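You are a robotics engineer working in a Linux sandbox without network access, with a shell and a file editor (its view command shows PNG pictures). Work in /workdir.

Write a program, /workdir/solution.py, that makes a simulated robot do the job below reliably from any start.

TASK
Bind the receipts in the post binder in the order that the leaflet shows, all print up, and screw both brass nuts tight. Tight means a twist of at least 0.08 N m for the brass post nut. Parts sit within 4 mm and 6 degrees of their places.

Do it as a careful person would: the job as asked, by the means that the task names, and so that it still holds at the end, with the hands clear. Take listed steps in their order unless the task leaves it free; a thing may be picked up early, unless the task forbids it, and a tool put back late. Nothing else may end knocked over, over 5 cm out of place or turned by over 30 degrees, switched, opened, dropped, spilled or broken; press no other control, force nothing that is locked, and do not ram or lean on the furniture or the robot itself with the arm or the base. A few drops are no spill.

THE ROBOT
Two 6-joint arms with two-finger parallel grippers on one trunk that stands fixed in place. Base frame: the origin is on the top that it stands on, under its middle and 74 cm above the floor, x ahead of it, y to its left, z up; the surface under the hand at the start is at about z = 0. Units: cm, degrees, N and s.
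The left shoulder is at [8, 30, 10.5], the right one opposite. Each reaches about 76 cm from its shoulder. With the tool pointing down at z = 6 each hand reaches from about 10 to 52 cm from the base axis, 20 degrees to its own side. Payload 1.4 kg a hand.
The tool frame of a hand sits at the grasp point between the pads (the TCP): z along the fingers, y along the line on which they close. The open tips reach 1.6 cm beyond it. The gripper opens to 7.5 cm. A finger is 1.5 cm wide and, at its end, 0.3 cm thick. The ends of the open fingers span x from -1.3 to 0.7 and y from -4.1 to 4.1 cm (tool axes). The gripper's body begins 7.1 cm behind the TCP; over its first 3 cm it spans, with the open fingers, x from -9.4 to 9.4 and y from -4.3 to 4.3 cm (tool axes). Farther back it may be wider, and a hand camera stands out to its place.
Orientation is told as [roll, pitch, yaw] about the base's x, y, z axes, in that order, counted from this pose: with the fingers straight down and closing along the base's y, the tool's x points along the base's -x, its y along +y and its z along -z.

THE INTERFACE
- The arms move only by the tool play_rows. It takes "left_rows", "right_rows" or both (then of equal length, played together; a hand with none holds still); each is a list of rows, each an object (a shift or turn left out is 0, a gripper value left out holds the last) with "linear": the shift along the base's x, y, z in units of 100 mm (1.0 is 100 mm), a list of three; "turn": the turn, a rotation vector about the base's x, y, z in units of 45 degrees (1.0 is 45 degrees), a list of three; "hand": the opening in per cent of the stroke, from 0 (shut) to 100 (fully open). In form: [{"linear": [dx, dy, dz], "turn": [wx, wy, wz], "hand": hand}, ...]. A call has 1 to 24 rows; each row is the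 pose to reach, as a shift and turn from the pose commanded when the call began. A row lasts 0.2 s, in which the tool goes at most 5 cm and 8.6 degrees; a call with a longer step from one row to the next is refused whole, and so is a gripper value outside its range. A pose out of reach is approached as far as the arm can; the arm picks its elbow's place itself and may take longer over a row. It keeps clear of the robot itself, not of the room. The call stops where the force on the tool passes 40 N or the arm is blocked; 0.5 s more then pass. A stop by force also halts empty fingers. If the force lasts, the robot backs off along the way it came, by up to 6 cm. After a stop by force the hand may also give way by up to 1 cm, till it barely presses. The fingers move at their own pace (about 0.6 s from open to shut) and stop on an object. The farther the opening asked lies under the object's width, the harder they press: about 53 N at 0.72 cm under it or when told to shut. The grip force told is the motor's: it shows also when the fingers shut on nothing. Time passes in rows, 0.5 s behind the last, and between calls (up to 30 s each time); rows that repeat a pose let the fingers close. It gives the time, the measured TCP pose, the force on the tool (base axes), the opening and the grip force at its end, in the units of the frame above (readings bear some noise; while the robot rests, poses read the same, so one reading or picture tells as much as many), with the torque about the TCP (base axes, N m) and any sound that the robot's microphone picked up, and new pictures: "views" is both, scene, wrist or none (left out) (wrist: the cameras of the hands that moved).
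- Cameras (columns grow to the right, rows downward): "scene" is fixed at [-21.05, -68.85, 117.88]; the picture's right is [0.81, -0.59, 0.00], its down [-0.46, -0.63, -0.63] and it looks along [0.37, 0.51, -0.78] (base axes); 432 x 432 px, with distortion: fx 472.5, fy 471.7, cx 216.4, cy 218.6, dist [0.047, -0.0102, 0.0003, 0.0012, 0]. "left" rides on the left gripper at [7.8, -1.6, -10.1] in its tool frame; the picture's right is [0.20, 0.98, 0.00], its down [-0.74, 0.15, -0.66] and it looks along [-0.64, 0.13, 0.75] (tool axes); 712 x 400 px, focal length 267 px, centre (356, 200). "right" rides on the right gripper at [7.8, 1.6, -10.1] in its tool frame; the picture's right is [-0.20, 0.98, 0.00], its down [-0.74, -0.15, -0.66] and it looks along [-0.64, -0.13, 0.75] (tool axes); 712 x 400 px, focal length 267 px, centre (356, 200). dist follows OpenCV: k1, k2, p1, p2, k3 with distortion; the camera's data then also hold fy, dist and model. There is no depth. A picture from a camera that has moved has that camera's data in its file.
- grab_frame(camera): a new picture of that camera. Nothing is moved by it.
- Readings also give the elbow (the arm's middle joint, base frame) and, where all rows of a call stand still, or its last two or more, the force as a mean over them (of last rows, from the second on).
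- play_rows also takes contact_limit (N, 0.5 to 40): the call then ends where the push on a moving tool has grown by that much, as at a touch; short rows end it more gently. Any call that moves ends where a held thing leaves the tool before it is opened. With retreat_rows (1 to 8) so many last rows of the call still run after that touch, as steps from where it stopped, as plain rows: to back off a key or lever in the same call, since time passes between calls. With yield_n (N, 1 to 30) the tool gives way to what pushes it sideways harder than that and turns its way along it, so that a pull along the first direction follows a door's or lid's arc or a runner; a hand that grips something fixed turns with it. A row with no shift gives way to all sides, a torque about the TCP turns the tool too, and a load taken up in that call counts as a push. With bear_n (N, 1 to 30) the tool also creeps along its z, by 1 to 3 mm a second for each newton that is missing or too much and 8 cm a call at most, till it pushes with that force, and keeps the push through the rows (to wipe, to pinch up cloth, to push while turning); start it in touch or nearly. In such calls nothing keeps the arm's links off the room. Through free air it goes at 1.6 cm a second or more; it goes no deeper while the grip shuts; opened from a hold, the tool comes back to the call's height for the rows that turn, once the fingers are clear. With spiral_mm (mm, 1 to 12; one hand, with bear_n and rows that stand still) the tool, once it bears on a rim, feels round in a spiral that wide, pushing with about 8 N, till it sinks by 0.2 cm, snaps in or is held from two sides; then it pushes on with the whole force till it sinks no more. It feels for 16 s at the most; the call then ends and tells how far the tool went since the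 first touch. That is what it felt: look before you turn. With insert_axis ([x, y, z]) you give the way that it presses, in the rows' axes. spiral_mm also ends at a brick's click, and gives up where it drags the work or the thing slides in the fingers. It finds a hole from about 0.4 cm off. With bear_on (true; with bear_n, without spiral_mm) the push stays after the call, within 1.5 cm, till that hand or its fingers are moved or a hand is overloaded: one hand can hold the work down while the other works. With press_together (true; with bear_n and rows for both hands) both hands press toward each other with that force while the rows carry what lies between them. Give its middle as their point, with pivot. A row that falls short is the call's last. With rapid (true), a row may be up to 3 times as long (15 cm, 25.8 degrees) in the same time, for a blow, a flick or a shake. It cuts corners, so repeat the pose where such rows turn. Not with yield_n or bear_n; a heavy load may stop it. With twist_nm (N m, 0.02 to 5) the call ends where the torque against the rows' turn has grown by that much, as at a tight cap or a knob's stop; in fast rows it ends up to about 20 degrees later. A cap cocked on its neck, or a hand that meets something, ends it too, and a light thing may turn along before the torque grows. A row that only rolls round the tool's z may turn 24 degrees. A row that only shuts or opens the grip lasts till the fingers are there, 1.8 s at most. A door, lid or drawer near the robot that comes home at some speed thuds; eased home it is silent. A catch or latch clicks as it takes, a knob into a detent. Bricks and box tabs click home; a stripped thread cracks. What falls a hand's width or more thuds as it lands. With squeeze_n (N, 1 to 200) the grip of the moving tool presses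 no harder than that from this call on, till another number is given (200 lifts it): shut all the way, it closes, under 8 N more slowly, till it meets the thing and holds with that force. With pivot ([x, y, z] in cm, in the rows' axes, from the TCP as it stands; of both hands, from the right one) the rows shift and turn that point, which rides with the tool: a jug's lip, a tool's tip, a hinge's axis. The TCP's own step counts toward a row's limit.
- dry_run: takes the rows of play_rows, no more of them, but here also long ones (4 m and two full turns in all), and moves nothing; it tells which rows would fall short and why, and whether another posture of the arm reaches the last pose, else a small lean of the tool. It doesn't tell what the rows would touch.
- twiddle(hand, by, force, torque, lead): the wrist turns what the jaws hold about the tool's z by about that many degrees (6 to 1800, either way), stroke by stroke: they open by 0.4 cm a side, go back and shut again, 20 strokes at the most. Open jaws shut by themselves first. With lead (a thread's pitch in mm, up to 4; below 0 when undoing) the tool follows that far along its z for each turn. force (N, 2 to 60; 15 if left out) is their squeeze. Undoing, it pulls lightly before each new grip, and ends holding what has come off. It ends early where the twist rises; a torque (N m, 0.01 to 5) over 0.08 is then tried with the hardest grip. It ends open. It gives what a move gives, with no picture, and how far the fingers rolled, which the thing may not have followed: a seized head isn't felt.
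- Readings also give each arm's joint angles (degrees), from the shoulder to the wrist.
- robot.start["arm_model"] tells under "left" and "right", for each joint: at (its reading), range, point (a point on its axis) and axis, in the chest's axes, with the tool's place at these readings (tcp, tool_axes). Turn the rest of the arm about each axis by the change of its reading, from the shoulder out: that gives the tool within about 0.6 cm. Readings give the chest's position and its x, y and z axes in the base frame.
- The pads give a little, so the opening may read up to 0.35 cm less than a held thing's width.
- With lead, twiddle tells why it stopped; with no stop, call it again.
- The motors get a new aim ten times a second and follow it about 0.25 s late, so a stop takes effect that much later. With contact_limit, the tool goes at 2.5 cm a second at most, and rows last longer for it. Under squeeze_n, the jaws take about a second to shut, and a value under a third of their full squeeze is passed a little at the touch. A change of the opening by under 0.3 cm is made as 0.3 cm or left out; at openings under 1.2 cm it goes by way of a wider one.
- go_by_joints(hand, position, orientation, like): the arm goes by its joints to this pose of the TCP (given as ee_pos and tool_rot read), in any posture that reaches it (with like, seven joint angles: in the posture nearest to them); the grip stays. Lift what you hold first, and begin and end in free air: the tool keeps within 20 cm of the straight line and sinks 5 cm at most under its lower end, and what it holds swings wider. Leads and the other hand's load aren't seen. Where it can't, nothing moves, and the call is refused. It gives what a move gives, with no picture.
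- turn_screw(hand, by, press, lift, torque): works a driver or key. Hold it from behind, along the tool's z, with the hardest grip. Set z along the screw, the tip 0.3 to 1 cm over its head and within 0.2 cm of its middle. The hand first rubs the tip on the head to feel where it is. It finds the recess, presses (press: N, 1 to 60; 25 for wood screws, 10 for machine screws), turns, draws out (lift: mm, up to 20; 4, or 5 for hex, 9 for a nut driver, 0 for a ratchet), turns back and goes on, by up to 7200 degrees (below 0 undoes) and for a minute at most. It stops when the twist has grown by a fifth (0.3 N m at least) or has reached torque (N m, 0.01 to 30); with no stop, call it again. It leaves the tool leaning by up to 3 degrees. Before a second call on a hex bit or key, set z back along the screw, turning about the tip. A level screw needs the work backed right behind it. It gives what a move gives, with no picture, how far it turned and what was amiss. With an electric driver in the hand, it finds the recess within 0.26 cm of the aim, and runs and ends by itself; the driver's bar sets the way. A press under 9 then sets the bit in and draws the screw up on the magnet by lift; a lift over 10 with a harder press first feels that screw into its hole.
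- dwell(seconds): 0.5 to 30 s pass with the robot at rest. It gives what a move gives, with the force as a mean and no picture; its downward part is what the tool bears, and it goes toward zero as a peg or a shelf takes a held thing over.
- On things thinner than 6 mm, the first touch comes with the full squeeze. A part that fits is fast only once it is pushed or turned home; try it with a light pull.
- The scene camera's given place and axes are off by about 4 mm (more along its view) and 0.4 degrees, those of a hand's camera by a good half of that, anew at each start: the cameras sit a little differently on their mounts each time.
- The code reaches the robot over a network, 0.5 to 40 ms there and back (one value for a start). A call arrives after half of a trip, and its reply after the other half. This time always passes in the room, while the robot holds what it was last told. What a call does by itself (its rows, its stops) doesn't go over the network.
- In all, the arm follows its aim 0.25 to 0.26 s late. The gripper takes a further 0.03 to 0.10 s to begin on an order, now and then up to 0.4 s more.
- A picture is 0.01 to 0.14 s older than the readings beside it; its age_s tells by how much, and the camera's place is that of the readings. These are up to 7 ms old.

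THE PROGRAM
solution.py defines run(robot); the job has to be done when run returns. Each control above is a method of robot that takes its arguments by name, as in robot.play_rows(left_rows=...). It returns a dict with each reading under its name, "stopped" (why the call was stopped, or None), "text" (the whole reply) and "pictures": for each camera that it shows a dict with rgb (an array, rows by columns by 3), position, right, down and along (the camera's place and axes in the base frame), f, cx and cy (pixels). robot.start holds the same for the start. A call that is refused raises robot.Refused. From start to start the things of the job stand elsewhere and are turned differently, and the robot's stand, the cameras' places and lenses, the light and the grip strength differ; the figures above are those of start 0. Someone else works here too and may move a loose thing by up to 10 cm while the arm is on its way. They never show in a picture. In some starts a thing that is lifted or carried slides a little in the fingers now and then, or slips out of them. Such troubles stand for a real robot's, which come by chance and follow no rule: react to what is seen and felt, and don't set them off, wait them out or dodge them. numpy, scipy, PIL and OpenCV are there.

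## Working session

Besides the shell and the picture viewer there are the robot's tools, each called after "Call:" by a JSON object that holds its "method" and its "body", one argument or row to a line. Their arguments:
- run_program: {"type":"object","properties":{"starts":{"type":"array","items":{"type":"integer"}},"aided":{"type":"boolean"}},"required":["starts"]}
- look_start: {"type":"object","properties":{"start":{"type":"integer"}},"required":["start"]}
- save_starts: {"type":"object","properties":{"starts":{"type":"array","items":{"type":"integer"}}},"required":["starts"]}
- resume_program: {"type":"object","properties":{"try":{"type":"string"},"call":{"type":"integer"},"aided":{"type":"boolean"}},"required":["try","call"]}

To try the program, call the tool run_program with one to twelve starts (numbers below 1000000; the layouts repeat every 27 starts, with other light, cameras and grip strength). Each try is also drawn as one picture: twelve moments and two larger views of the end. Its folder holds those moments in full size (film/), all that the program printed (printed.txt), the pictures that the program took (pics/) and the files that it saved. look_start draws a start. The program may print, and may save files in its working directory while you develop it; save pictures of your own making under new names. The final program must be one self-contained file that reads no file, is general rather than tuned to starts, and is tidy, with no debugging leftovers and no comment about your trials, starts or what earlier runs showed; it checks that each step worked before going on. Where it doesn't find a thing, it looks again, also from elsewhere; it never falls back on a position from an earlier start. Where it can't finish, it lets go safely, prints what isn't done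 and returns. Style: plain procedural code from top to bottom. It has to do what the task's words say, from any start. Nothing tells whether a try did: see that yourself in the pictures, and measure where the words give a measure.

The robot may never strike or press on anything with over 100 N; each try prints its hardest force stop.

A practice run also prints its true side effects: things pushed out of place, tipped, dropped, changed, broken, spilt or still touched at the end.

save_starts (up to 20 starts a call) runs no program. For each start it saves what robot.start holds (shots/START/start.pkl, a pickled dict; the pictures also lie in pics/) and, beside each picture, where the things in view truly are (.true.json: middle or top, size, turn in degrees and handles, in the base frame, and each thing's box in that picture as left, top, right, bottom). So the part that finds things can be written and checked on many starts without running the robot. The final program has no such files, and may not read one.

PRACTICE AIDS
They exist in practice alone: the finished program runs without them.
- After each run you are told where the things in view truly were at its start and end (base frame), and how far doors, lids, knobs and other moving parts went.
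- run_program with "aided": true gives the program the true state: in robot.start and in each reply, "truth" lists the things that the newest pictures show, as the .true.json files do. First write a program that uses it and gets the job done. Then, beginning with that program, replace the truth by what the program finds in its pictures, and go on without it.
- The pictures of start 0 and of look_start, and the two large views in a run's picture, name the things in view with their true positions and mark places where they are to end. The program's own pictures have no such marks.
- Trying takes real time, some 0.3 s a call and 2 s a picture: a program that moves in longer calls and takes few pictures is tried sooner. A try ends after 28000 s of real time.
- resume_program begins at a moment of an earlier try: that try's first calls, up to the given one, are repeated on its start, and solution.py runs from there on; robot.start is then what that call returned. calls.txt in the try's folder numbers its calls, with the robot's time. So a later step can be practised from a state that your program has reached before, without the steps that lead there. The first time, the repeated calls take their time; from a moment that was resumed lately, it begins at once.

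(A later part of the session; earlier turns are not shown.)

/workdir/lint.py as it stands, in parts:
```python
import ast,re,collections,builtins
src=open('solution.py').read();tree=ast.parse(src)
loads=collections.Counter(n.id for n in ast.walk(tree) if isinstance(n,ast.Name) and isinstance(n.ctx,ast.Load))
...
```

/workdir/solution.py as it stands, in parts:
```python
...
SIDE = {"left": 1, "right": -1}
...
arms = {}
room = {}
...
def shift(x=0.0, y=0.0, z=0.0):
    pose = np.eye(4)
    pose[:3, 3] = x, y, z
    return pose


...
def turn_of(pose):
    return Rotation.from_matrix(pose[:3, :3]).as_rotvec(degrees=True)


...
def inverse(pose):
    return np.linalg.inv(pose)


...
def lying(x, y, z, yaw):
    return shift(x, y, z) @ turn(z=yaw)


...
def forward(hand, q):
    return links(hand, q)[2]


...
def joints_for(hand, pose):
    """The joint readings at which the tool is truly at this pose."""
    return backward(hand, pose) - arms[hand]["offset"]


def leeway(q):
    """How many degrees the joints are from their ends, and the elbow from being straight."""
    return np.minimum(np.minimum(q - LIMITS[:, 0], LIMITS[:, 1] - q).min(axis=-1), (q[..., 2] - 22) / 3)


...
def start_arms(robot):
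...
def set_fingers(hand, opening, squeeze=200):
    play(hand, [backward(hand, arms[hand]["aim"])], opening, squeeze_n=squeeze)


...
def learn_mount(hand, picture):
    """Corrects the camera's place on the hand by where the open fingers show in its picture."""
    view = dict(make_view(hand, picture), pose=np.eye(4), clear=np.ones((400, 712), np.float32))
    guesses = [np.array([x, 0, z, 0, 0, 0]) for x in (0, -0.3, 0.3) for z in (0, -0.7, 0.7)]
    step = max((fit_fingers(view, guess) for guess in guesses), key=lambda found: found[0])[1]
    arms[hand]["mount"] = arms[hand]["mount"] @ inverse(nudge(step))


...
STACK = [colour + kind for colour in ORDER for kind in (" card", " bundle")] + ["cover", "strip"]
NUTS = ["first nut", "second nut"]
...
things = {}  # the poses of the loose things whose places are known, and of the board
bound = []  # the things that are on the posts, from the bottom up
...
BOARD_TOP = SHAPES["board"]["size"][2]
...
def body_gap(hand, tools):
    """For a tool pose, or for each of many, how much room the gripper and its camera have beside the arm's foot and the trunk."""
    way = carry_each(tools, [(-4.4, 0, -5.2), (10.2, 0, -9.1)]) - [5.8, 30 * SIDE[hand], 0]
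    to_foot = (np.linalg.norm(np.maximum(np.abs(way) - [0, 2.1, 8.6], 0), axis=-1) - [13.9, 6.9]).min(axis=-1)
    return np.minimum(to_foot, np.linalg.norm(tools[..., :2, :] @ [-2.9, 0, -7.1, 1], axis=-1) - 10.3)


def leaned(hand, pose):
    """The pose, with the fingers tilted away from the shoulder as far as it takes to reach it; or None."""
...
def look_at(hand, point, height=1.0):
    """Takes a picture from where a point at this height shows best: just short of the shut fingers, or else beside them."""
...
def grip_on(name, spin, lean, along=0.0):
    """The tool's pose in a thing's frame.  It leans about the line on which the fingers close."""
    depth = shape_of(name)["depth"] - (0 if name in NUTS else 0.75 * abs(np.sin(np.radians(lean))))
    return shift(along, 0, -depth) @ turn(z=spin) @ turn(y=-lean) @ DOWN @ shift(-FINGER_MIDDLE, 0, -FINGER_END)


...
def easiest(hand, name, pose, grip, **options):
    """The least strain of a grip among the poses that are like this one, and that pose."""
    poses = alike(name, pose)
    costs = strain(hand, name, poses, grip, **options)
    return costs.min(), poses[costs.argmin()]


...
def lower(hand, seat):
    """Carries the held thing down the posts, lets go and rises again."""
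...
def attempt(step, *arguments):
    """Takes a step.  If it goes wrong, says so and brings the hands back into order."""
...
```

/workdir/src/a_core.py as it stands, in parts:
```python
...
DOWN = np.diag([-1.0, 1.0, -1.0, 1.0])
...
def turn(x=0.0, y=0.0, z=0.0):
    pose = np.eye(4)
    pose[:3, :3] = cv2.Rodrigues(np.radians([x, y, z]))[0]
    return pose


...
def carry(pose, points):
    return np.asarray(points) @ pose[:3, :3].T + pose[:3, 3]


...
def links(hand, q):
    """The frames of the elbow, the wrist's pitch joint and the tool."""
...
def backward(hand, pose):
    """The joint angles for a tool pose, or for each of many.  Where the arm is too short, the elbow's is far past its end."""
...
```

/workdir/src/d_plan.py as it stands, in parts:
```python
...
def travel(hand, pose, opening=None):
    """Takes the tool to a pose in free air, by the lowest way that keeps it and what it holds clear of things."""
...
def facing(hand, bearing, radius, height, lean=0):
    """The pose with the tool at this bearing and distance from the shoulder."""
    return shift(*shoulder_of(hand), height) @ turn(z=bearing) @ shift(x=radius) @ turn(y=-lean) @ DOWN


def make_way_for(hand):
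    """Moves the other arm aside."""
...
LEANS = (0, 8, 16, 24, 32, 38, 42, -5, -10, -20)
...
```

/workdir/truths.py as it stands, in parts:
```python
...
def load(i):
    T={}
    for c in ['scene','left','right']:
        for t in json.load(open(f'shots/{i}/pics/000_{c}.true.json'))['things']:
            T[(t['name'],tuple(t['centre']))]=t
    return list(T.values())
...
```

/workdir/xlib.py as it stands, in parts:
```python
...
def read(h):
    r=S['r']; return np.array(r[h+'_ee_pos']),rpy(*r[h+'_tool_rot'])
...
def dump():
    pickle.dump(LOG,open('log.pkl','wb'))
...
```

```bash
cd /workdir && ls runs/*/trunk.pkl; cat > u1.py <<'E'
import pickle,glob,numpy as np,collections,re
exec(open('solution.py').read())
out=pickle.load(open(glob.glob('runs/*/trunk.pkl')[-1],'rb'))
print(collections.Counter(re.sub(r'[-\d.]+','#',t)[:230] for p,t in out).most_common(6))
P=np.array([p for p,t in out]);T=[t for p,t in out]
g=np.linalg.norm(P[:,:2,:]@[-2.9,0,-7.1,1],axis=-1)-10.3
bad=np.array(['short' in t and 'none' not in t.lower()[:40] for t in T])
print(bad.mean())
for i in np.argsort(g):
    if g[i]>0 and bad[i]: print(np.round(P[i,:3,3],1),'r %.1f g %.1f'%(np.hypot(*P[i,:2,3]),g[i]),np.round(P[i,:3,2],2),np.round(P[i,:3,0],2),T[i][:130].replace('\n',' '))
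E
python3 u1.py | head -40 | cut -c1-900
```

```text
runs/035_start282/trunk.pkl
[('every row is in reach', 531), ("left hand would fall short: row # (row #: the arm would meet the robot's body; short by # cm and # degrees; no clear posture reaches the last pose from here; it does with the tool turned by [#, #, #] degrees about the base axes)", 114), ("left hand would fall short: row # (row #: the arm would meet the robot's body; short by # cm and # degrees; no clear posture reaches the last pose from here)", 51), ("left hand would fall short: row # (row #: the arm would meet the robot's body; short by # cm and # degrees; another posture of the arm reaches the last pose)", 4)]
0.24142857142857144
[ 5.5 -7.8  1.7] r 9.5 g 0.0 [ 0.24 -0.14 -0.96] [-0.83  0.49 -0.28] left hand would fall short: row 1 (row 1: the arm would meet the robot's body; short by 8.3 cm and 7.0 degrees; another posture of
[9.3 4.8 1.7] r 10.4 g 0.0 [ 0.31 -0.43 -0.85] [-0.49  0.69 -0.53] left hand would fall short: row 1 (row 1: the arm would meet the robot's body; short by 0.7 cm and 1.0 degrees; no clear posture r
[ 7.8 -5.5  7. ] r 9.5 g 0.1 [ 0.18 -0.21 -0.96] [-0.64  0.72 -0.28] left hand would fall short: row 1 (row 1: the arm would meet the robot's body; short by 1.7 cm and 1.0 degrees; no clear posture r
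[ 8.7 -0.3  1.7] r 8.7 g 0.1 [-0.39 -0.55 -0.74] [ 0.43  0.61 -0.67] left hand would fall short: row 1 (row 1: the arm would meet the robot's body; short by 1.6 cm and 6.0 degrees; no clear posture r
[ 9.2 -8.9  1.7] r 12.8 g 0.1 [ 0.17  0.   -0.98] [0.98 0.02 0.17] left hand would fall short: row 1 (row 1: the arm would meet the robot's body; short by 4.1 cm and 20.0 degrees; no clear posture 
[7.7 7.2 1.7] r 10.6 g 0.2 [ 0.  0. -1.] [-0.54  0.84  0.  ] left hand would fall short: row 1 (row 1: the arm would meet the robot's body; short by 0.3 cm and 0.0 degrees; no clear posture r
[ 7.3 -2.1  4. ] r 7.6 g 0.2 [ 0.  0. -1.] [-0.9   0.43  0.  ] left hand would fall short: row 1 (row 1: the arm would meet the robot's body; short by 2.9 cm and 3.0 degrees; no clear posture r
[7.7 8.8 1.7] r 11.6 g 0.2 [ 0.  0. -1.] [ 0.98 -0.18  0.  ] left hand would fall short: row 1 (row 1: the arm would meet the robot's body; short by 3.6 cm and 27.0 degrees; no clear posture 
[8.5 5.5 1.7] r 10.2 g 0.2 [ 0.23 -0.15 -0.96] [-0.81  0.51 -0.28] left hand would fall short: row 1 (row 1: the arm would meet the robot's body; short by 0.6 cm and 1.0 degrees; no clear posture r
[ 5.5 -5.   1.7] r 7.4 g 0.2 [ 0.    0.17 -0.98] [0.01 0.98 0.17] left hand would fall short: row 1 (row 1: the arm would meet the robot's body; short by 5.9 cm and 10.0 degrees; no clear posture 
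[ 6.  12.8  4. ] r 14.1 g 0.3 [ 0.14  0.11 -0.98] [0.78 0.6  0.17] left hand would fall short: row 1 (row 1: the arm would meet the robot's body; short by 1.9 cm and 9.0 degrees; no clear posture r
[ 6.4 -5.9  4. ] r 8.7 g 0.5 [ 0.  0. -1.] [0.07 1.   0.  ] left hand would fall short: row 1 (row 1: the arm would meet the robot's body; short by 2.3 cm and 4.0 degrees; no clear posture r
[ 8.4 10.3  1.7] r 13.3 g 0.5 [ 0.  0. -1.] [0.18 0.98 0.  ] left hand would fall short: row 1 (row 1: the arm would meet the robot's body; short by 2.1 cm and 6.0 degrees; no clear posture r
[11.4 -6.8  1.7] r 13.3 g 0.5 [ 0.48 -0.46 -0.74] [-0.54  0.51 -0.67] left hand would fall short: row 1 (row 1: the arm would meet the robot's body; short by 4.0 cm and 7.0 degrees; no clear posture r
[ 7.9 -8.9  1.7] r 12.0 g 0.5 [ 0.13 -0.51 -0.85] [-0.21  0.82 -0.53] left hand would fall short: row 1 (row 1: the arm would meet the robot's body; short by 0.8 cm and 1.0 degrees; no clear posture r
[6.6 7.1 1.7] r 9.7 g 0.6 [ 0.  0. -1.] [-0.89  0.45  0.  ] left hand would fall short: row 1 (row 1: the arm would meet the robot's body; short by 1.0 cm and 1.0 degrees; no clear posture r
[9.7 2.9 1.7] r 10.2 g 0.6 [ 0.27 -0.06 -0.96] [-0.94  0.2  -0.28] left hand would fall short: row 1 (row 1: the arm would meet the robot's body; short by 1.1 cm and 2.0 degrees; no clear posture r
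[ 8.9 -3.   1.7] r 9.4 g 0.6 [ 0.  0. -1.] [-0.09  1.    0.  ] left hand would fall short: row 1 (row 1: the arm would meet the robot's body; short by 1.6 cm and 2.0 degrees; no clear posture r
[10.2  2.1  1.7] r 10.4 g 0.7 [-0.03  0.17 -0.98] [-0.15  0.97  0.17] left hand would fall short: row 1 (row 1: the arm would meet the robot's body; short by 0.4 cm and 1.0 degrees; no clear posture r
[10.4 -2.3  1.7] r 10.7 g 0.7 [ 0.04 -0.27 -0.96] [-0.13  0.95 -0.28] left hand would fall short: row 1 (row 1: the arm would meet the robot's body; short by 0.4 cm and 1.0 degrees; no clear posture r
[ 6.7 11.   1.7] r 12.9 g 0.8 [ 0.  0. -1.] [-0.26  0.97  0.  ] left hand would fall short: row 1 (row 1: the arm would meet the robot's body; short by 0.5 cm and 1.0 degrees; no clear posture r
[9.4 3.1 1.7] r 9.9 g 0.9 [-0.07 -0.67 -0.74] [ 0.08  0.74 -0.67] left hand would fall short: row 1 (row 1: the arm would meet the robot's body; short by 0.3 cm and 1.0 degrees; no clear posture r
[11.8 -6.5  1.7] r 13.5 g 1.0 [ 0.  0. -1.] [0.99 0.15 0.  ] left hand would fall short: row 1 (row 1: the arm would meet the robot's body; short by 2.8 cm and 15.0 degrees; no clear posture 
[12.7 -1.6  1.7] r 12.7 g 1.1 [ 0.53 -0.05 -0.85] [-0.84  0.07 -0.53] left hand would fall short: row 1 (row 1: the arm would meet the robot's body; short by 4.7 cm and 14.0 degrees; no clear posture 
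[ 6.4 -9.1  4. ] r 11.1 g 1.5 [ 0.27 -0.07 -0.96] [-0.93  0.26 -0.28] left hand would fall short: row 1 (row 1: the arm would meet the robot's body; short by 8.4 cm and 11.0 degrees; another posture o
[8.3 6.  1.7] r 10.3 g 1.5 [ 0.07 -0.67 -0.74] [-0.07  0.74 -0.67] left hand would fall short: row 1 (row 1: the arm would meet the robot's body; short by 2.9 cm and 8.0 degrees; no clear posture r
[14.4 -1.5  1.7] r 14.5 g 2.1 [ 0.52 -0.42 -0.74] [-0.58  0.47 -0.67] left hand would fall short: row 1 (row 1: the arm would meet the robot's body; short by 0.6 cm and 2.0 degrees; no clear posture r
[13.5  2.   7. ] r 13.7 g 2.2 [ 0.52 -0.1  -0.85] [-0.83  0.17 -0.53] left hand would fall short: row 1 (row 1: the arm would meet the robot's body; short by 0.5 cm and 2.0 degrees; no clear posture r
[7.6 7.  4. ] r 10.4 g 2.9 [ 0.  0. -1.] [-0.92 -0.4   0.  ] left hand would fall short: row 1 (row 1: the arm would meet the robot's body; short by 0.3 cm and 1.0 degrees; no clear posture r
[14.1  2.9  4. ] r 14.4 g 2.9 [ 0.52 -0.1  -0.85] [-0.83  0.15 -0.53] left hand would fall short: row 1 (row 1: the arm would meet the robot's body; short by 0.9 cm and 3.0 degrees; no clear posture r
[15.7  1.9  1.7] r 15.8 g 3.0 [ 0.63  0.21 -0.74] [-0.7  -0.24 -0.67] left hand would fall short: row 1 (row 1: the arm would meet the robot's body; short by 4.0 cm and 20.0 degrees; no clear posture 
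[11.7 -4.5  1.7] r 12.5 g 3.1 [ 0.25 -0.11 -0.96] [-0.88  0.38 -0.28] left hand would fall short: row 1 (row 1: the arm would meet the robot's body; short by 3.3 cm and 5.0 degrees; no clear posture r
[8.3 9.7 1.7] r 12.7 g 3.2 [ 0.25  0.11 -0.96] [-0.89 -0.37 -0.28] left hand would fall short: row 1 (row 1: the arm would meet the robot's body; short by 0.7 cm and 3.0 degrees; no clear posture r
[ 8.6 -9.3  1.7] r 12.7 g 3.2 [ 0.12  0.13 -0.98] [0.68 0.72 0.17] left hand would fall short: row 1 (row 1: the arm would meet the robot's body; short by 1.4 cm and 5.0 degrees; no clear posture r
[ 6.2 -9.   1.7] r 10.9 g 3.7 [ 0.04  0.17 -0.98] [0.23 0.96 0.17] left hand would fall short: row 1 (row 1: the arm would meet the robot's body; short by 0.7 cm and 1.0 degrees; no clear posture r
[14.8 -3.6  1.7] r 15.3 g 3.8 [ 0.44 -0.3  -0.85] [-0.7   0.48 -0.53] left hand would fall short: row 1 (row 1: the arm would meet the robot's body; short by 1.3 cm and 2.0 degrees; no clear posture r
[ 8.3 14.4  1.7] r 16.6 g 3.9 [ 0.  0. -1.] [0.87 0.48 0.  ] left hand would fall short: row 1 (row 1: the arm would meet the robot's body; short by 1.5 cm and 8.0 degrees; no clear posture r
[ 9.8 -9.1  1.7] r 13.4 g 3.9 [ 0.17 -0.22 -0.96] [-0.6   0.75 -0.28] left hand would fall short: row 1 (row 1: the arm would meet the robot's body; short by 3.1 cm and 2.0 degrees; no clear posture rException ignored on flushing sys.stdout:
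BrokenPipeError: [Errno 32] Broken pipe
```

```bash
cd /workdir && cp solution.py solution_045.py && cp -r src src_045 && cat > r4.py <<'E'
def rebuild(robot, count):
    R = Spy(robot); start_arms(R)
    room.update({"moved": set(STACK[:count]), "rests": {}, "clutter": [], "lost at": {}, "hints": [], "failed": [], "vain searches": [], "turns": dict.fromkeys(NUTS, 0.0)})
    for hand in SIDE:
        r = R.last
        r = R.go_by_joints(hand=hand, position=r[hand + '_ee_pos'], orientation=r[hand + '_tool_rot']) if 0 else r
        set_fingers(hand, 7.5); set_fingers(hand, 7.5)
        learn_mount(hand, R.grab_frame(camera=hand)['pictures'][hand])
        # the commanded pose is not known after a resume: a row far out of reach is not wanted, so read the miss instead
    bound[:] = STACK[:count]
    return R
def run(robot):
    try:
        R = rebuild(robot, 7); name = 'red bundle'
        room['middle'] = 7.4; things['board'] = lying(32.3, 7.4, BOARD_TOP, -90); things[name] = lying(9.6, 3.0, 0.9, 103)
        say({h: arms[h]['aim'][:3, 3] for h in arms})
        out = []
        for hand in SIDE:
            look_at(hand, things[name][:3, 3]); a = arms[hand]['aim']
            for spin, lean, along, skew in itertools.product((0, 180), (0, 8, 16, 24, 32, 42, -10), np.array([0, -.2, .2, -.37, .37, -.44, .44]) * 13, (0, -15, 15)):
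                grip = grip_on(name, spin + skew, lean, along); tool = things[name] @ grip
                if leeway(joints_for(hand, tool)) < 3: continue
                above = leaned(hand, shift(z=4.5) @ tool)
                if above is None: continue
                q0, q1 = arms[hand]['q'], joints_for(hand, above)
                poses = [forward(hand, q0 + (q1 - q0) * t) for t in (.33, .66)] + [above, tool]
                rows = [{'linear': ((p - a)[:3, 3] / 10).tolist(), 'turn': (turn_of(p @ inverse(a)) / 45).tolist()} for p in poses]
                out.append((hand, spin, lean, along, skew, tool, easiest(hand, name, things[name], grip)[0], body_gap(hand, tool), R.dry_run(**{hand + '_rows': rows})['text']))
        pickle.dump(out, open('dry.pkl', 'wb'))
        for _ in range(3): attempt(bind, name)
    except Exception: say(traceback.format_exc()); raise
    finally: pickle.dump(LOG, open('log.pkl', 'wb')); say('end')
E
./mk r4.py; grep -n "^def lying" -A3 src/*.py | cut -c1-160; grep -n '"middle"\]\s*=' src/*.py | cut -c1-200
```

```text
src/a_core.py:74:def lying(x, y, z, yaw):
src/a_core.py-75-    return shift(x, y, z) @ turn(z=yaw)
src/a_core.py-76-
src/a_core.py-77-
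--
src/c_find.py:22:def lying_heights(kind):
src/c_find.py-23-    """The heights at which a thing's top may be, the likelier first."""
src/c_find.py-24-    height = SHAPES[kind]["size"][2]
src/c_find.py-25-    return [height] if kind in ("board", "bundle", "nut") else [height + REST_TOP, height]
src/c_find.py:129:        room["middle"] = pose[1, 3]
```

Call:
{"method": "resume_program", "body": {
  "try": "046_start564",
  "call": 251,
  "aided": true
}}

```text
start 564: the program ran to its end; ended at 591 s after 332 calls; force stops 0; side effects: none; picture: runs/047_start564/film.png
truly, at the start (base frame, cm): green tab card middle [20.6, 37.3, 1.4], turned -8.0 degrees; green banded receipt bundle middle [50.8, -19.7, 0.5], turned 172.0 degrees; orange tab card middle [47.2, 31.8, 1.4], turned 0.0 degrees; orange banded receipt bundle middle [35.9, -10.6, 0.5], turned 51.0 degrees; blue tab card middle [18.1, 20.3, 1.4], turned -8.0 degrees; blue banded receipt bundle middle [23.3, -32.3, 0.5], turned 130.0 degrees; red tab card middle [47.2, 23.2, 1.4], turned 0.0 degrees; red banded receipt bundle middle [15.1, -1.0, 0.5], turned 102.0 degrees; yellow tab card middle [19.4, 28.8, 1.4], turned -8.0 degrees; yellow banded receipt bundle middle [53.2, -32.8, 0.5], turned -162.0 degrees; binder front cover middle [46.5, 40.4, 1.6], turned 0.0 degrees; steel clamp strip middle [50.4, 10.5, 1.6], turned -82.0 degrees; brass post nut middle [19.2, -19.2, 0.7], turned 153.0 degrees; brass post nut middle [40.9, -35.7, 0.7], turned 130.0 degrees; card rest middle [46.5, 31.8, 0.7], turned -90.0 degrees; card rest middle [18.7, 28.9, 0.7], turned -98.0 degrees
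truly, at the end (base frame, cm): green tab card middle [32.3, 7.4, 0.8], turned -90.0 degrees; green banded receipt bundle middle [32.5, 7.9, 1.3], turned -90.0 degrees; orange tab card middle [32.4, 7.4, 1.9], turned -90.0 degrees; orange banded receipt bundle middle [32.3, 8.0, 2.4], turned -90.0 degrees; blue tab card middle [32.3, 7.4, 3.0], turned -91.0 degrees; blue banded receipt bundle middle [32.4, 8.0, 3.5], turned -90.0 degrees; red tab card middle [32.3, 7.3, 4.0], turned -90.0 degrees; red banded receipt bundle middle [9.6, 3.0, 0.5], turned 103.0 degrees; yellow tab card middle [19.3, 29.0, 1.4], turned -8.0 degrees; yellow banded receipt bundle middle [53.2, -32.8, 0.5], turned -162.0 degrees; binder front cover middle [46.5, 40.4, 1.6], turned 0.0 degrees; steel clamp strip middle [50.4, 10.5, 1.6], turned -82.0 degrees; brass post nut middle [19.2, -19.2, 0.7], turned 153.0 degrees; brass post nut middle [40.9, -35.7, 0.7], turned 130.0 degrees; black gear middle [25.5, -53.0, 1.0], turned -90.0 degrees; blue gear middle [33.5, -53.0, 0.9], turned -90.0 degrees
red bundle - another grip is needed
red bundle - another grip is needed
red bundle - another grip is needed
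```

```bash
cd /workdir; cut -c1-330 runs/047_start564/notes.txt | head -20; cat > u2.py <<'E'
import pickle,numpy as np,collections,re
out=pickle.load(open('runs/047_start564/dry.pkl','rb'));print(len(out))
print(collections.Counter((o[0],o[1],o[-1].startswith('every'),o[6]<1e9) for o in out))
for o in sorted(out,key=lambda o:o[6])[:14]: print(o[0],o[1:5],'cost %.0f gap %.1f'%o[6:8],o[-1][:170].replace('\n',' '))
print('-- feasible')
for o in sorted([o for o in out if o[-1].startswith('every')],key=lambda o:(o[6],-o[7]))[:22]: print(o[0],o[1:5],'cost %.0f gap %.1f'%o[6:8])
E
python3 u2.py | sed 's/np.float64//g' | cut -c1-420
```

```text
[3 510s] mount left [-0.01  0.08  0.26 -0.1  -0.04 -0.01]
[6 512s] mount right [ 0.05 -0.05  0.35  0.06 -0.03 -0.05]
[6 512s] {'left': array([15.76, 47.78, 13.32]), 'right': array([14.99, -2.14, 13.02])}
[314 556s] == relay red bundle left flip lean -5 along -5 [16.   7.4  0.9] [  -0.   -0. -140.] from [9.6 3.  0.9] [  0.   0. 103.] 6
[317 563s] close red bundle [-0.22  2.39  0.04] [0.   0.   0.87] T[9.6, 3.0] y103.0 t0 z[0.0, 0.9]
[317 563s] TROUBLE red bundle another grip is needed
[322 572s] == relay red bundle left flip lean 32 along 6 [16.   7.4  0.9] [ 0.  0. 40.] from [8.89 2.53 0.85] [  0.     0.   103.68] 0
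[322 572s] TROUBLE red bundle another grip is needed
[326 581s] == relay red bundle left flip lean -10 along -6 [16.   7.4  0.9] [  -0.   -0. -140.] from [8.98 2.5  0.9 ] [  0.     0.   103.65] 0
[329 588s] close red bundle [ 0.21  0.88 -0.04] [ 0.    0.   -0.77] T[9.6, 3.0] y103.0 t0 z[0.0, 0.9]
[329 588s] TROUBLE red bundle another grip is needed
[332 591s] end
294
Counter({('right', 0, True, np.False_): 114, ('left', 180, True, np.False_): 92, ('left', 180, True, np.True_): 44, ('right', 0, True, np.True_): 30, ('left', 180, False, np.False_): 8, ('left', 180, False, np.True_): 3, ('right', 0, False, np.False_): 3})
left (180, -10, (-5.72), 15) cost 13 gap 4.0 every row is in reach
left (180, -10, (-4.81), 15) cost 13 gap 3.4 every row is in reach
right (0, 32, (-5.72), 15) cost 16 gap 2.5 every row is in reach
right (0, 42, (-5.72), 15) cost 16 gap 3.7 every row is in reach
right (0, 42, (-4.81), 15) cost 21 gap 3.2 every row is in reach
right (0, 42, (-5.72), 0) cost 22 gap 3.0 every row is in reach
right (0, 32, (-4.81), 15) cost 23 gap 2.0 every row is in reach
right (0, 32, (-5.72), 0) cost 24 gap 2.1 every row is in reach
left (180, 32, (2.6), -15) cost 25 gap 1.7 left hand would fall short: row 4 (row 4: the arm would meet the robot's body; short by 0.6 cm and 0.0 degrees; no clear posture reaches the last pose from here; it does 
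left (180, 16, (5.72), 15) cost 26 gap 1.6 every row is in reach
left (180, 32, (4.81), 15) cost 27 gap 1.6 every row is in reach
left (180, -10, (-2.6), 15) cost 27 gap 2.3 every row is in reach
left (180, 24, (4.81), 15) cost 28 gap 1.5 every row is in reach
right (0, 42, (-4.81), 0) cost 30 gap 2.4 every row is in reach
-- feasible
left (180, -10, (-5.72), 15) cost 13 gap 4.0
left (180, -10, (-4.81), 15) cost 13 gap 3.4
right (0, 32, (-5.72), 15) cost 16 gap 2.5
right (0, 42, (-5.72), 15) cost 16 gap 3.7
right (0, 42, (-4.81), 15) cost 21 gap 3.2
right (0, 42, (-5.72), 0) cost 22 gap 3.0
right (0, 32, (-4.81), 15) cost 23 gap 2.0
right (0, 32, (-5.72), 0) cost 24 gap 2.1
left (180, 16, (5.72), 15) cost 26 gap 1.6
left (180, 32, (4.81), 15) cost 27 gap 1.6
left (180, -10, (-2.6), 15) cost 27 gap 2.3
left (180, 24, (4.81), 15) cost 28 gap 1.5
right (0, 42, (-4.81), 0) cost 30 gap 2.4
left (180, 8, (5.72), 15) cost 30 gap 1.3
left (180, 32, (2.6), 0) cost 30 gap 1.2
left (180, 24, (5.72), 15) cost 31 gap 1.2
right (0, 24, (-5.72), 15) cost 31 gap 1.6
right (0, 32, (-4.81), 0) cost 31 gap 1.6
left (180, 16, (4.81), 15) cost 32 gap 1.1
left (180, 0, (5.72), 15) cost 32 gap 1.1
left (180, -10, (5.72), 15) cost 32 gap 1.1
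left (180, 16, (4.81), -15) cost 33 gap 1.0
```

```bash
cd /workdir && sed -n 84,134p src/a_core.py; grep -n "body_gap" src/*.py | cut -c1-150
```

```text
    value = function(at)
    return value, np.stack([(function(at + step * unit) - value) / step for unit in np.eye(len(at))], axis=-1)


# ---------------------------------------------------------------- kinematics

def links(hand, q):
    """The frames of the elbow, the wrist's pitch joint and the tool."""
    side = SIDE[hand]
    elbow = shift(6, 30 * side, 10.5) @ turn(z=-side * q[0]) @ shift(x=2) @ turn(y=q[1]) @ shift(z=26.4)
    wrist = elbow @ turn(y=q[2]) @ shift(-6, 0, 24.5) @ turn(y=q[3])
    tool = wrist @ shift(z=7.4) @ turn(x=-side * (q[4] - 90)) @ turn(z=-side * q[5]) @ shift(4.4, 0, 16.63)
    return elbow, wrist, tool


def forward(hand, q):
    return links(hand, q)[2]


def backward(hand, pose):
    """The joint angles for a tool pose, or for each of many.  Where the arm is too short, the elbow's is far past its end."""
    side = SIDE[hand]
    x, y, z = (pose[..., :3, :] @ [-4.4, 0, -16.63, 1] - [6, 30 * side, 10.5]).T
    ahead, left, up = (pose[..., row, :3].T for row in range(3))
    swing = np.arctan2(y, x)
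    radial, across = ahead * np.cos(swing) + left * np.sin(swing), left * np.cos(swing) - ahead * np.sin(swing)
    sideways, pitch = np.arcsin(np.clip(-across[2], -1, 1)), np.arctan2(radial[2], up[2]) % (2 * np.pi)
    out, rise = np.hypot(x, y) - 2 - 7.4 * np.sin(pitch), z - 7.4 * np.cos(pitch)
    upper, fore = 26.4, np.hypot(6, 24.5)
    cosine = (out ** 2 + rise ** 2 - upper ** 2 - fore ** 2) / (2 * upper * fore)
    bend = np.arccos(np.clip(cosine, -1, 1)) - (cosine > 1)
    shoulder = np.arctan2(out, rise) - np.arctan2(fore * np.sin(bend), upper + fore * cosine)
    elbow = bend + np.arctan2(6, 24.5)
    sine, cosine = np.sin(pitch), np.cos(pitch)
    roll = np.arctan2(across[0] * np.cos(sideways) + (radial[0] * sine + up[0] * cosine) * np.sin(sideways), radial[0] * cosine - up[0] * sine)
    return np.degrees([-side * swing, shoulder, elbow, pitch - shoulder - elbow, np.pi / 2 - side * sideways, -side * roll]).T


def tool_pose(hand):
    """Where the tool truly is: its readings with the offsets that the pictures have shown."""
    return forward(hand, arms[hand]["q"] + arms[hand]["offset"])


def joints_for(hand, pose):
    """The joint readings at which the tool is truly at this pose."""
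    return backward(hand, pose) - arms[hand]["offset"]


def leeway(q):
    """How many degrees the joints are from their ends, and the elbow from being straight."""
    return np.minimum(np.minimum(q - LIMITS[:, 0], LIMITS[:, 1] - q).min(axis=-1), (q[..., 2] - 22) / 3)
src/d_plan.py:81:def body_gap(hand, tools):
src/d_plan.py:232:    to_robot, to_leaflet, to_table = body_gap(hand, tools), leaflet_gap(body), body[..., :len(PALM), 2].min(axis=-1)
```

```bash
cd /workdir && python3 - <<'E'
s=open('r4.py').read()
head=s[:s.index('def run(robot)')]
open('r5.py','w').write(head+'''def run(robot):
    try:
        R = rebuild(robot, 7); room['middle'] = 7.4; things['board'] = lying(32.3, 7.4, BOARD_TOP, -90)
        rng = np.random.default_rng(1); out = []
        for hand in SIDE:
            make_way_for(hand); travel(hand, facing(hand, -45 * SIDE[hand], 24, 14), 7.5); a = arms[hand]['aim']; n = 0
            while n < 1500:
                x, y, z = rng.uniform(3, 22), rng.uniform(-16, 18) * SIDE[hand], rng.choice([1.5, 1.5, 6])
                tool = lying(x, y, z, rng.uniform(0, 360)) @ turn(y=-rng.choice(LEANS)) @ DOWN
                if np.hypot(x, y) < 7.5 or leeway(joints_for(hand, tool)) < 2.5 or body_gap(hand, tool) < -1.5: continue
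                if np.hypot(x, y) > 15 and rng.random() < .6: continue
                q0, q1 = arms[hand]['q'], joints_for(hand, tool); n += 1
                poses = [forward(hand, q0 + (q1 - q0) * t) for t in (.33, .66)] + [tool]
                rows = [{'linear': ((p - a)[:3, 3] / 10).tolist(), 'turn': (turn_of(p @ inverse(a)) / 45).tolist()} for p in poses]
                out.append((hand, tool, R.dry_run(**{hand + '_rows': rows})['text']))
        pickle.dump(out, open('dry.pkl', 'wb'))
    except Exception: say(traceback.format_exc()); raise
    finally: say('end')
''')
E
./mk r5.py
```

```text
(no output)
```

Call:
{"method": "resume_program", "body": {
  "try": "046_start564",
  "call": 251
}}

```text
start 564: the program ran to its end; ended at 573 s after 3010 calls; force stops 0; side effects: none; picture: runs/048_start564/film.png
truly, at the start (base frame, cm): green tab card middle [20.6, 37.3, 1.4], turned -8.0 degrees; green banded receipt bundle middle [50.8, -19.7, 0.5], turned 172.0 degrees; orange tab card middle [47.2, 31.8, 1.4], turned 0.0 degrees; orange banded receipt bundle middle [35.9, -10.6, 0.5], turned 51.0 degrees; blue tab card middle [18.1, 20.3, 1.4], turned -8.0 degrees; blue banded receipt bundle middle [23.3, -32.3, 0.5], turned 130.0 degrees; red tab card middle [47.2, 23.2, 1.4], turned 0.0 degrees; red banded receipt bundle middle [15.1, -1.0, 0.5], turned 102.0 degrees; yellow tab card middle [19.4, 28.8, 1.4], turned -8.0 degrees; yellow banded receipt bundle middle [53.2, -32.8, 0.5], turned -162.0 degrees; binder front cover middle [46.5, 40.4, 1.6], turned 0.0 degrees; steel clamp strip middle [50.4, 10.5, 1.6], turned -82.0 degrees; brass post nut middle [19.2, -19.2, 0.7], turned 153.0 degrees; brass post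 nut middle [40.9, -35.7, 0.7], turned 130.0 degrees; card rest middle [46.5, 31.8, 0.7], turned -90.0 degrees; card rest middle [18.7, 28.9, 0.7], turned -98.0 degrees
truly, at the end (base frame, cm): green tab card middle [32.3, 7.4, 0.8], turned -90.0 degrees; green banded receipt bundle middle [32.5, 7.9, 1.3], turned -90.0 degrees; orange tab card middle [32.4, 7.4, 1.9], turned -90.0 degrees; orange banded receipt bundle middle [32.3, 8.0, 2.4], turned -90.0 degrees; blue tab card middle [32.3, 7.4, 3.0], turned -91.0 degrees; blue banded receipt bundle middle [32.4, 8.0, 3.5], turned -90.0 degrees; red tab card middle [32.3, 7.3, 4.0], turned -90.0 degrees; red banded receipt bundle middle [15.1, -1.0, 0.5], turned 102.0 degrees; yellow tab card middle [19.3, 29.0, 1.4], turned -8.0 degrees; yellow banded receipt bundle middle [53.2, -32.8, 0.5], turned -162.0 degrees; binder front cover middle [46.5, 40.4, 1.6], turned 0.0 degrees; steel clamp strip middle [50.4, 10.5, 1.6], turned -82.0 degrees; brass post nut middle [19.2, -19.2, 0.7], turned 153.0 degrees; brass post nut middle [40.9, -35.7, 0.7], turned 130.0 degrees; small black stamp middle [23.0, 56.5, 2.9], turned -83.0 degrees; card rest middle [18.6, 29.1, 0.7], turned -98.0 degrees
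```

```bash
cd /workdir; cat > u3.py <<'E'
import pickle,glob,numpy as np,collections,re
from scipy.optimize import minimize
exec(open('solution_045.py').read())
out=pickle.load(open('runs/048_start564/dry.pkl','rb'))
print(collections.Counter((h,re.sub(r'[-\d.]+','#',t)[:170]) for h,p,t in out).most_common(9))
keep=[(h,p,t) for h,p,t in out if t.startswith('every') or ('no clear posture' in t and "body" in t)]
H=np.array([SIDE[h] for h,p,t in keep]);P=np.array([p for h,p,t in keep]);bad=np.array([not t.startswith('every') for h,p,t in keep])
Q=np.array([backward(h,p) for h,p,t in keep]);Lk=[links(h,q) for (h,p,t),q in zip(keep,Q)]
E=np.array([l[0] for l in Lk]);W=np.array([l[1] for l in Lk])
old=np.array([body_gap(h,p) for h,p,t in keep])
foot=np.array([(np.linalg.norm(np.maximum(np.abs(carry(p,[(-4.4,0,-5.2),(10.2,0,-9.1)])-[5.8,30*SIDE[h],0])-[0,2.1,8.6],0),axis=-1)-[13.9,6.9]).min() for h,p,t in keep])
print(len(keep),bad.mean(),'old: wrongly allowed',((old>0)&bad).sum(),'wrongly barred',((old<=0)&~bad).sum())
pickle.dump((H,P,bad,Q,E,W,old,foot),open('u3.pkl','wb'))
def gaps(v):
    ax=v[:2];s=v[2:].reshape(-1,3)
    return np.array([np.linalg.norm(P[:,:2,:]@[x,0,z,1]-ax,axis=-1)-r for x,z,r in s]+[foot])
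def loss(v,w=.4):
    g=gaps(v).min(0);return np.logaddexp(0,np.where(bad,g,-g)/w).mean()
for init in ([-2.9,-7.1,10.3,-4.4,-20,10],[-2.9,-7.1,10.3,-4.4,-20,10,-12,-14,8],[-2.9,-7.1,10.3,-4.4,-24,10,-12,-14,8,9,-10,7],[-2.9,-7.1,10.3,-4.4,-24,10,-12,-14,8,9,-10,7,0,0,7]):
    r=minimize(loss,np.r_[0,0,init],method='Powell');r=minimize(loss,r.x,method='Nelder-Mead',options=dict(maxfev=4000));G=gaps(r.x);g=G.min(0)
    print(np.round(r.x,1).tolist(),'%.3f'%r.fun,'wrongly allowed',[((g>m)&bad).sum() for m in (0,.5,1,2,3)],'barred',((g<=0)&~bad).sum(),np.bincount(G.argmin(0)[bad]))
print('old',[((old>m)&bad).sum() for m in (0,.5,1,2,3)])
E
python3 u3.py | sed 's/np.int64//g' | cut -c1-1500
```

```text
[(('right', 'every row is in reach'), 1142), (('left', 'every row is in reach'), 1126), (('left', "left hand would fall short: row # (row #: the arm would meet the robot's body; short by # cm and # degrees; no clear posture reaches the last pose from here; it does with"), 294), (('right', "right hand would fall short: row # (row #: the arm would meet the robot's body; short by # cm and # degrees; no clear posture reaches the last pose from here; it does wit"), 288), (('left', "left hand would fall short: row # (row #: the arm would meet the robot's body; short by # cm and # degrees; no clear posture reaches the last pose from here)"), 44), (('right', "right hand would fall short: row # (row #: the arm would meet the robot's body; short by # cm and # degrees; no clear posture reaches the last pose from here)"), 37), (('left', "left hand would fall short: row # (row #: the arm would meet the robot's body; short by # cm and # degrees; another posture of the arm reaches the last pose)"), 29), (('right', "right hand would fall short: row # (row #: the arm would meet the robot's body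; short by # cm and # degrees; another posture of the arm reaches the last pose)"), 20), (('right', 'right hand would fall short: row # (row #: the arm would meet the other arm; short by # cm and # degrees; no clear posture reaches the last pose from here; it does with t'), 8)]
2938 0.22804628999319265 old: wrongly allowed 407 wrongly barred 86
[-4.1, 0.0, -2.5, -7.5, 14.4, 7.6, -14.3, 7.3] 0.602 wrongly allowed [(245), (190), (137), (71), (41)] barred 206 [419 139 112]
[-4.3, 0.1, -1.5, -5.3, 14.2, -3.3, -9.3, 14.2, 7.8, -14.3, 7.4] 0.590 wrongly allowed [(239), (184), (135), (76), (43)] barred 209 [178 247 133 112]
[-4.5, 0.1, -1.1, -4.7, 14.3, -3.3, -9.5, 14.3, -6.8, -13.9, -2.7, 7.1, -16.1, 7.4] 0.590 wrongly allowed [(240), (184), (135), (76), (44)] barred 208 [174 266   0 118 112]
[-4.5, 0.1, -1.2, -4.8, 14.3, -3.3, -9.6, 14.3, -5.1, 11.2, 0.2, 7.0, -16.1, 7.5, 0.0, -0.0, 5.2] 0.590 wrongly allowed [(239), (184), (135), (77), (44)] barred 206 [199 241   0 118   0 112]
old [(407), (334), (257), (163), (130)]
```

```bash
cd /workdir && cat > u4.py <<'E'
import pickle,numpy as np,itertools
H,P,bad,Q,E,W,old,foot=pickle.load(open('u3.pkl','rb'))
pts={}
for x,z in itertools.product(range(-14,13,2),range(-26,3,2)): pts['tool',x,0,z]=P[:,:3,:]@[x,0,z,1]
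for x,y,z in itertools.product(range(-12,13,4),(-4,4),range(-14,3,4)): pts['tool',x,y,z]=(P[:,:3,:3]@[x,0,z])+P[:,:3,1]*(y*H)[:,None]+P[:,:3,3]
for x,z in itertools.product(range(-6,7,2),range(-4,12,2)): pts['wrist',x,0,z]=W[:,:3,:]@[x,0,z,1]
for t in np.arange(0,1.01,.1): pts['fore',round(t,1)]=E[:,:3,3]*(1-t)+W[:,:3,3]*t
feats={}
for k,p in pts.items():
    for ax in (0,-2,-4,-6,2): feats[k,'axis',ax]=np.hypot(p[:,0]-ax,p[:,1])
    for zc in (5,10.5,16): feats[k,'ball',zc]=np.linalg.norm(p-[0,0,zc],axis=1)
    for zc in (4,10.5): feats[k,'shoulder',zc]=np.linalg.norm(p-np.c_[6+0*H,30*H,zc+0*H],axis=1)
left=bad.copy();print(left.sum())
for _ in range(7):
    best=[]
    for k,f in feats.items():
        th=np.sort(f[~bad])[4];best.append(((f[left]<th).sum(),k,round(th,1)))
    best.sort(key=lambda b:-b[0]);print(best[:4]);f=feats[best[0][1]];left&=f>=best[0][2];print(' left',left.sum())
E
python3 u4.py | sed 's/np.int64//g;s/np.float64//g' | cut -c1-400
```

```text
670
[((101), (('tool', -2, 0, -6), 'ball', 5), (10.1)), ((98), (('tool', -4, 0, -12), 'ball', 5), (12.6)), ((93), (('tool', -4, 0, -10), 'ball', 5), (11.6)), ((87), (('tool', 6, 0, -10), 'ball', 5), (6.9))]
 left 573
[((67), (('tool', 4, 0, -14), 'ball', 10.5), (6.4)), ((67), (('tool', 6, 0, -10), 'ball', 5), (6.9)), ((63), (('tool', 6, 0, -12), 'ball', 5), (7.6)), ((60), (('tool', 2, 0, -18), 'ball', 16), (5.9))]
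 left 505
[((56), (('tool', -8, -4, -10), 'ball', 10.5), (5.6)), ((51), (('tool', -8, -4, -6), 'ball', 5), (6.2)), ((48), (('tool', -4, 0, -10), 'ball', 5), (11.6)), ((46), (('tool', -8, -4, -10), 'ball', 5), (8.5))]
 left 449
[((41), (('fore', (0.4)), 'ball', 5), (23.2)), ((41), (('fore', (0.4)), 'ball', 10.5), (18.0)), ((40), (('tool', -2, 0, -4), 'shoulder', 4), (15.4)), ((38), (('fore', (0.3)), 'ball', 16), (13.3))]
 left 410
[((40), (('tool', -2, 0, -4), 'shoulder', 4), (15.4)), ((36), (('tool', -4, 0, -10), 'shoulder', 4), (17.0)), ((36), (('tool', -4, 0, -6), 'shoulder', 4), (16.1)), ((35), (('tool', -4, 0, -8), 'shoulder', 4), (16.4))]
 left 370
[((35), (('tool', -4, 4, -6), 'ball', 5), (9.0)), ((27), (('tool', 4, 0, -22), 'shoulder', 4), (15.6)), ((27), (('tool', 6, 0, -20), 'shoulder', 4), (13.5)), ((27), (('tool', -8, 4, -14), 'axis', -4), (8.4))]
 left 334
[((27), (('tool', 4, 0, -22), 'shoulder', 4), (15.6)), ((27), (('tool', 6, 0, -20), 'shoulder', 4), (13.5)), ((27), (('tool', 0, -4, 2), 'axis', 0), (5.6)), ((26), (('tool', 0, 0, -26), 'shoulder', 4), (20.4))]
 left 308
```

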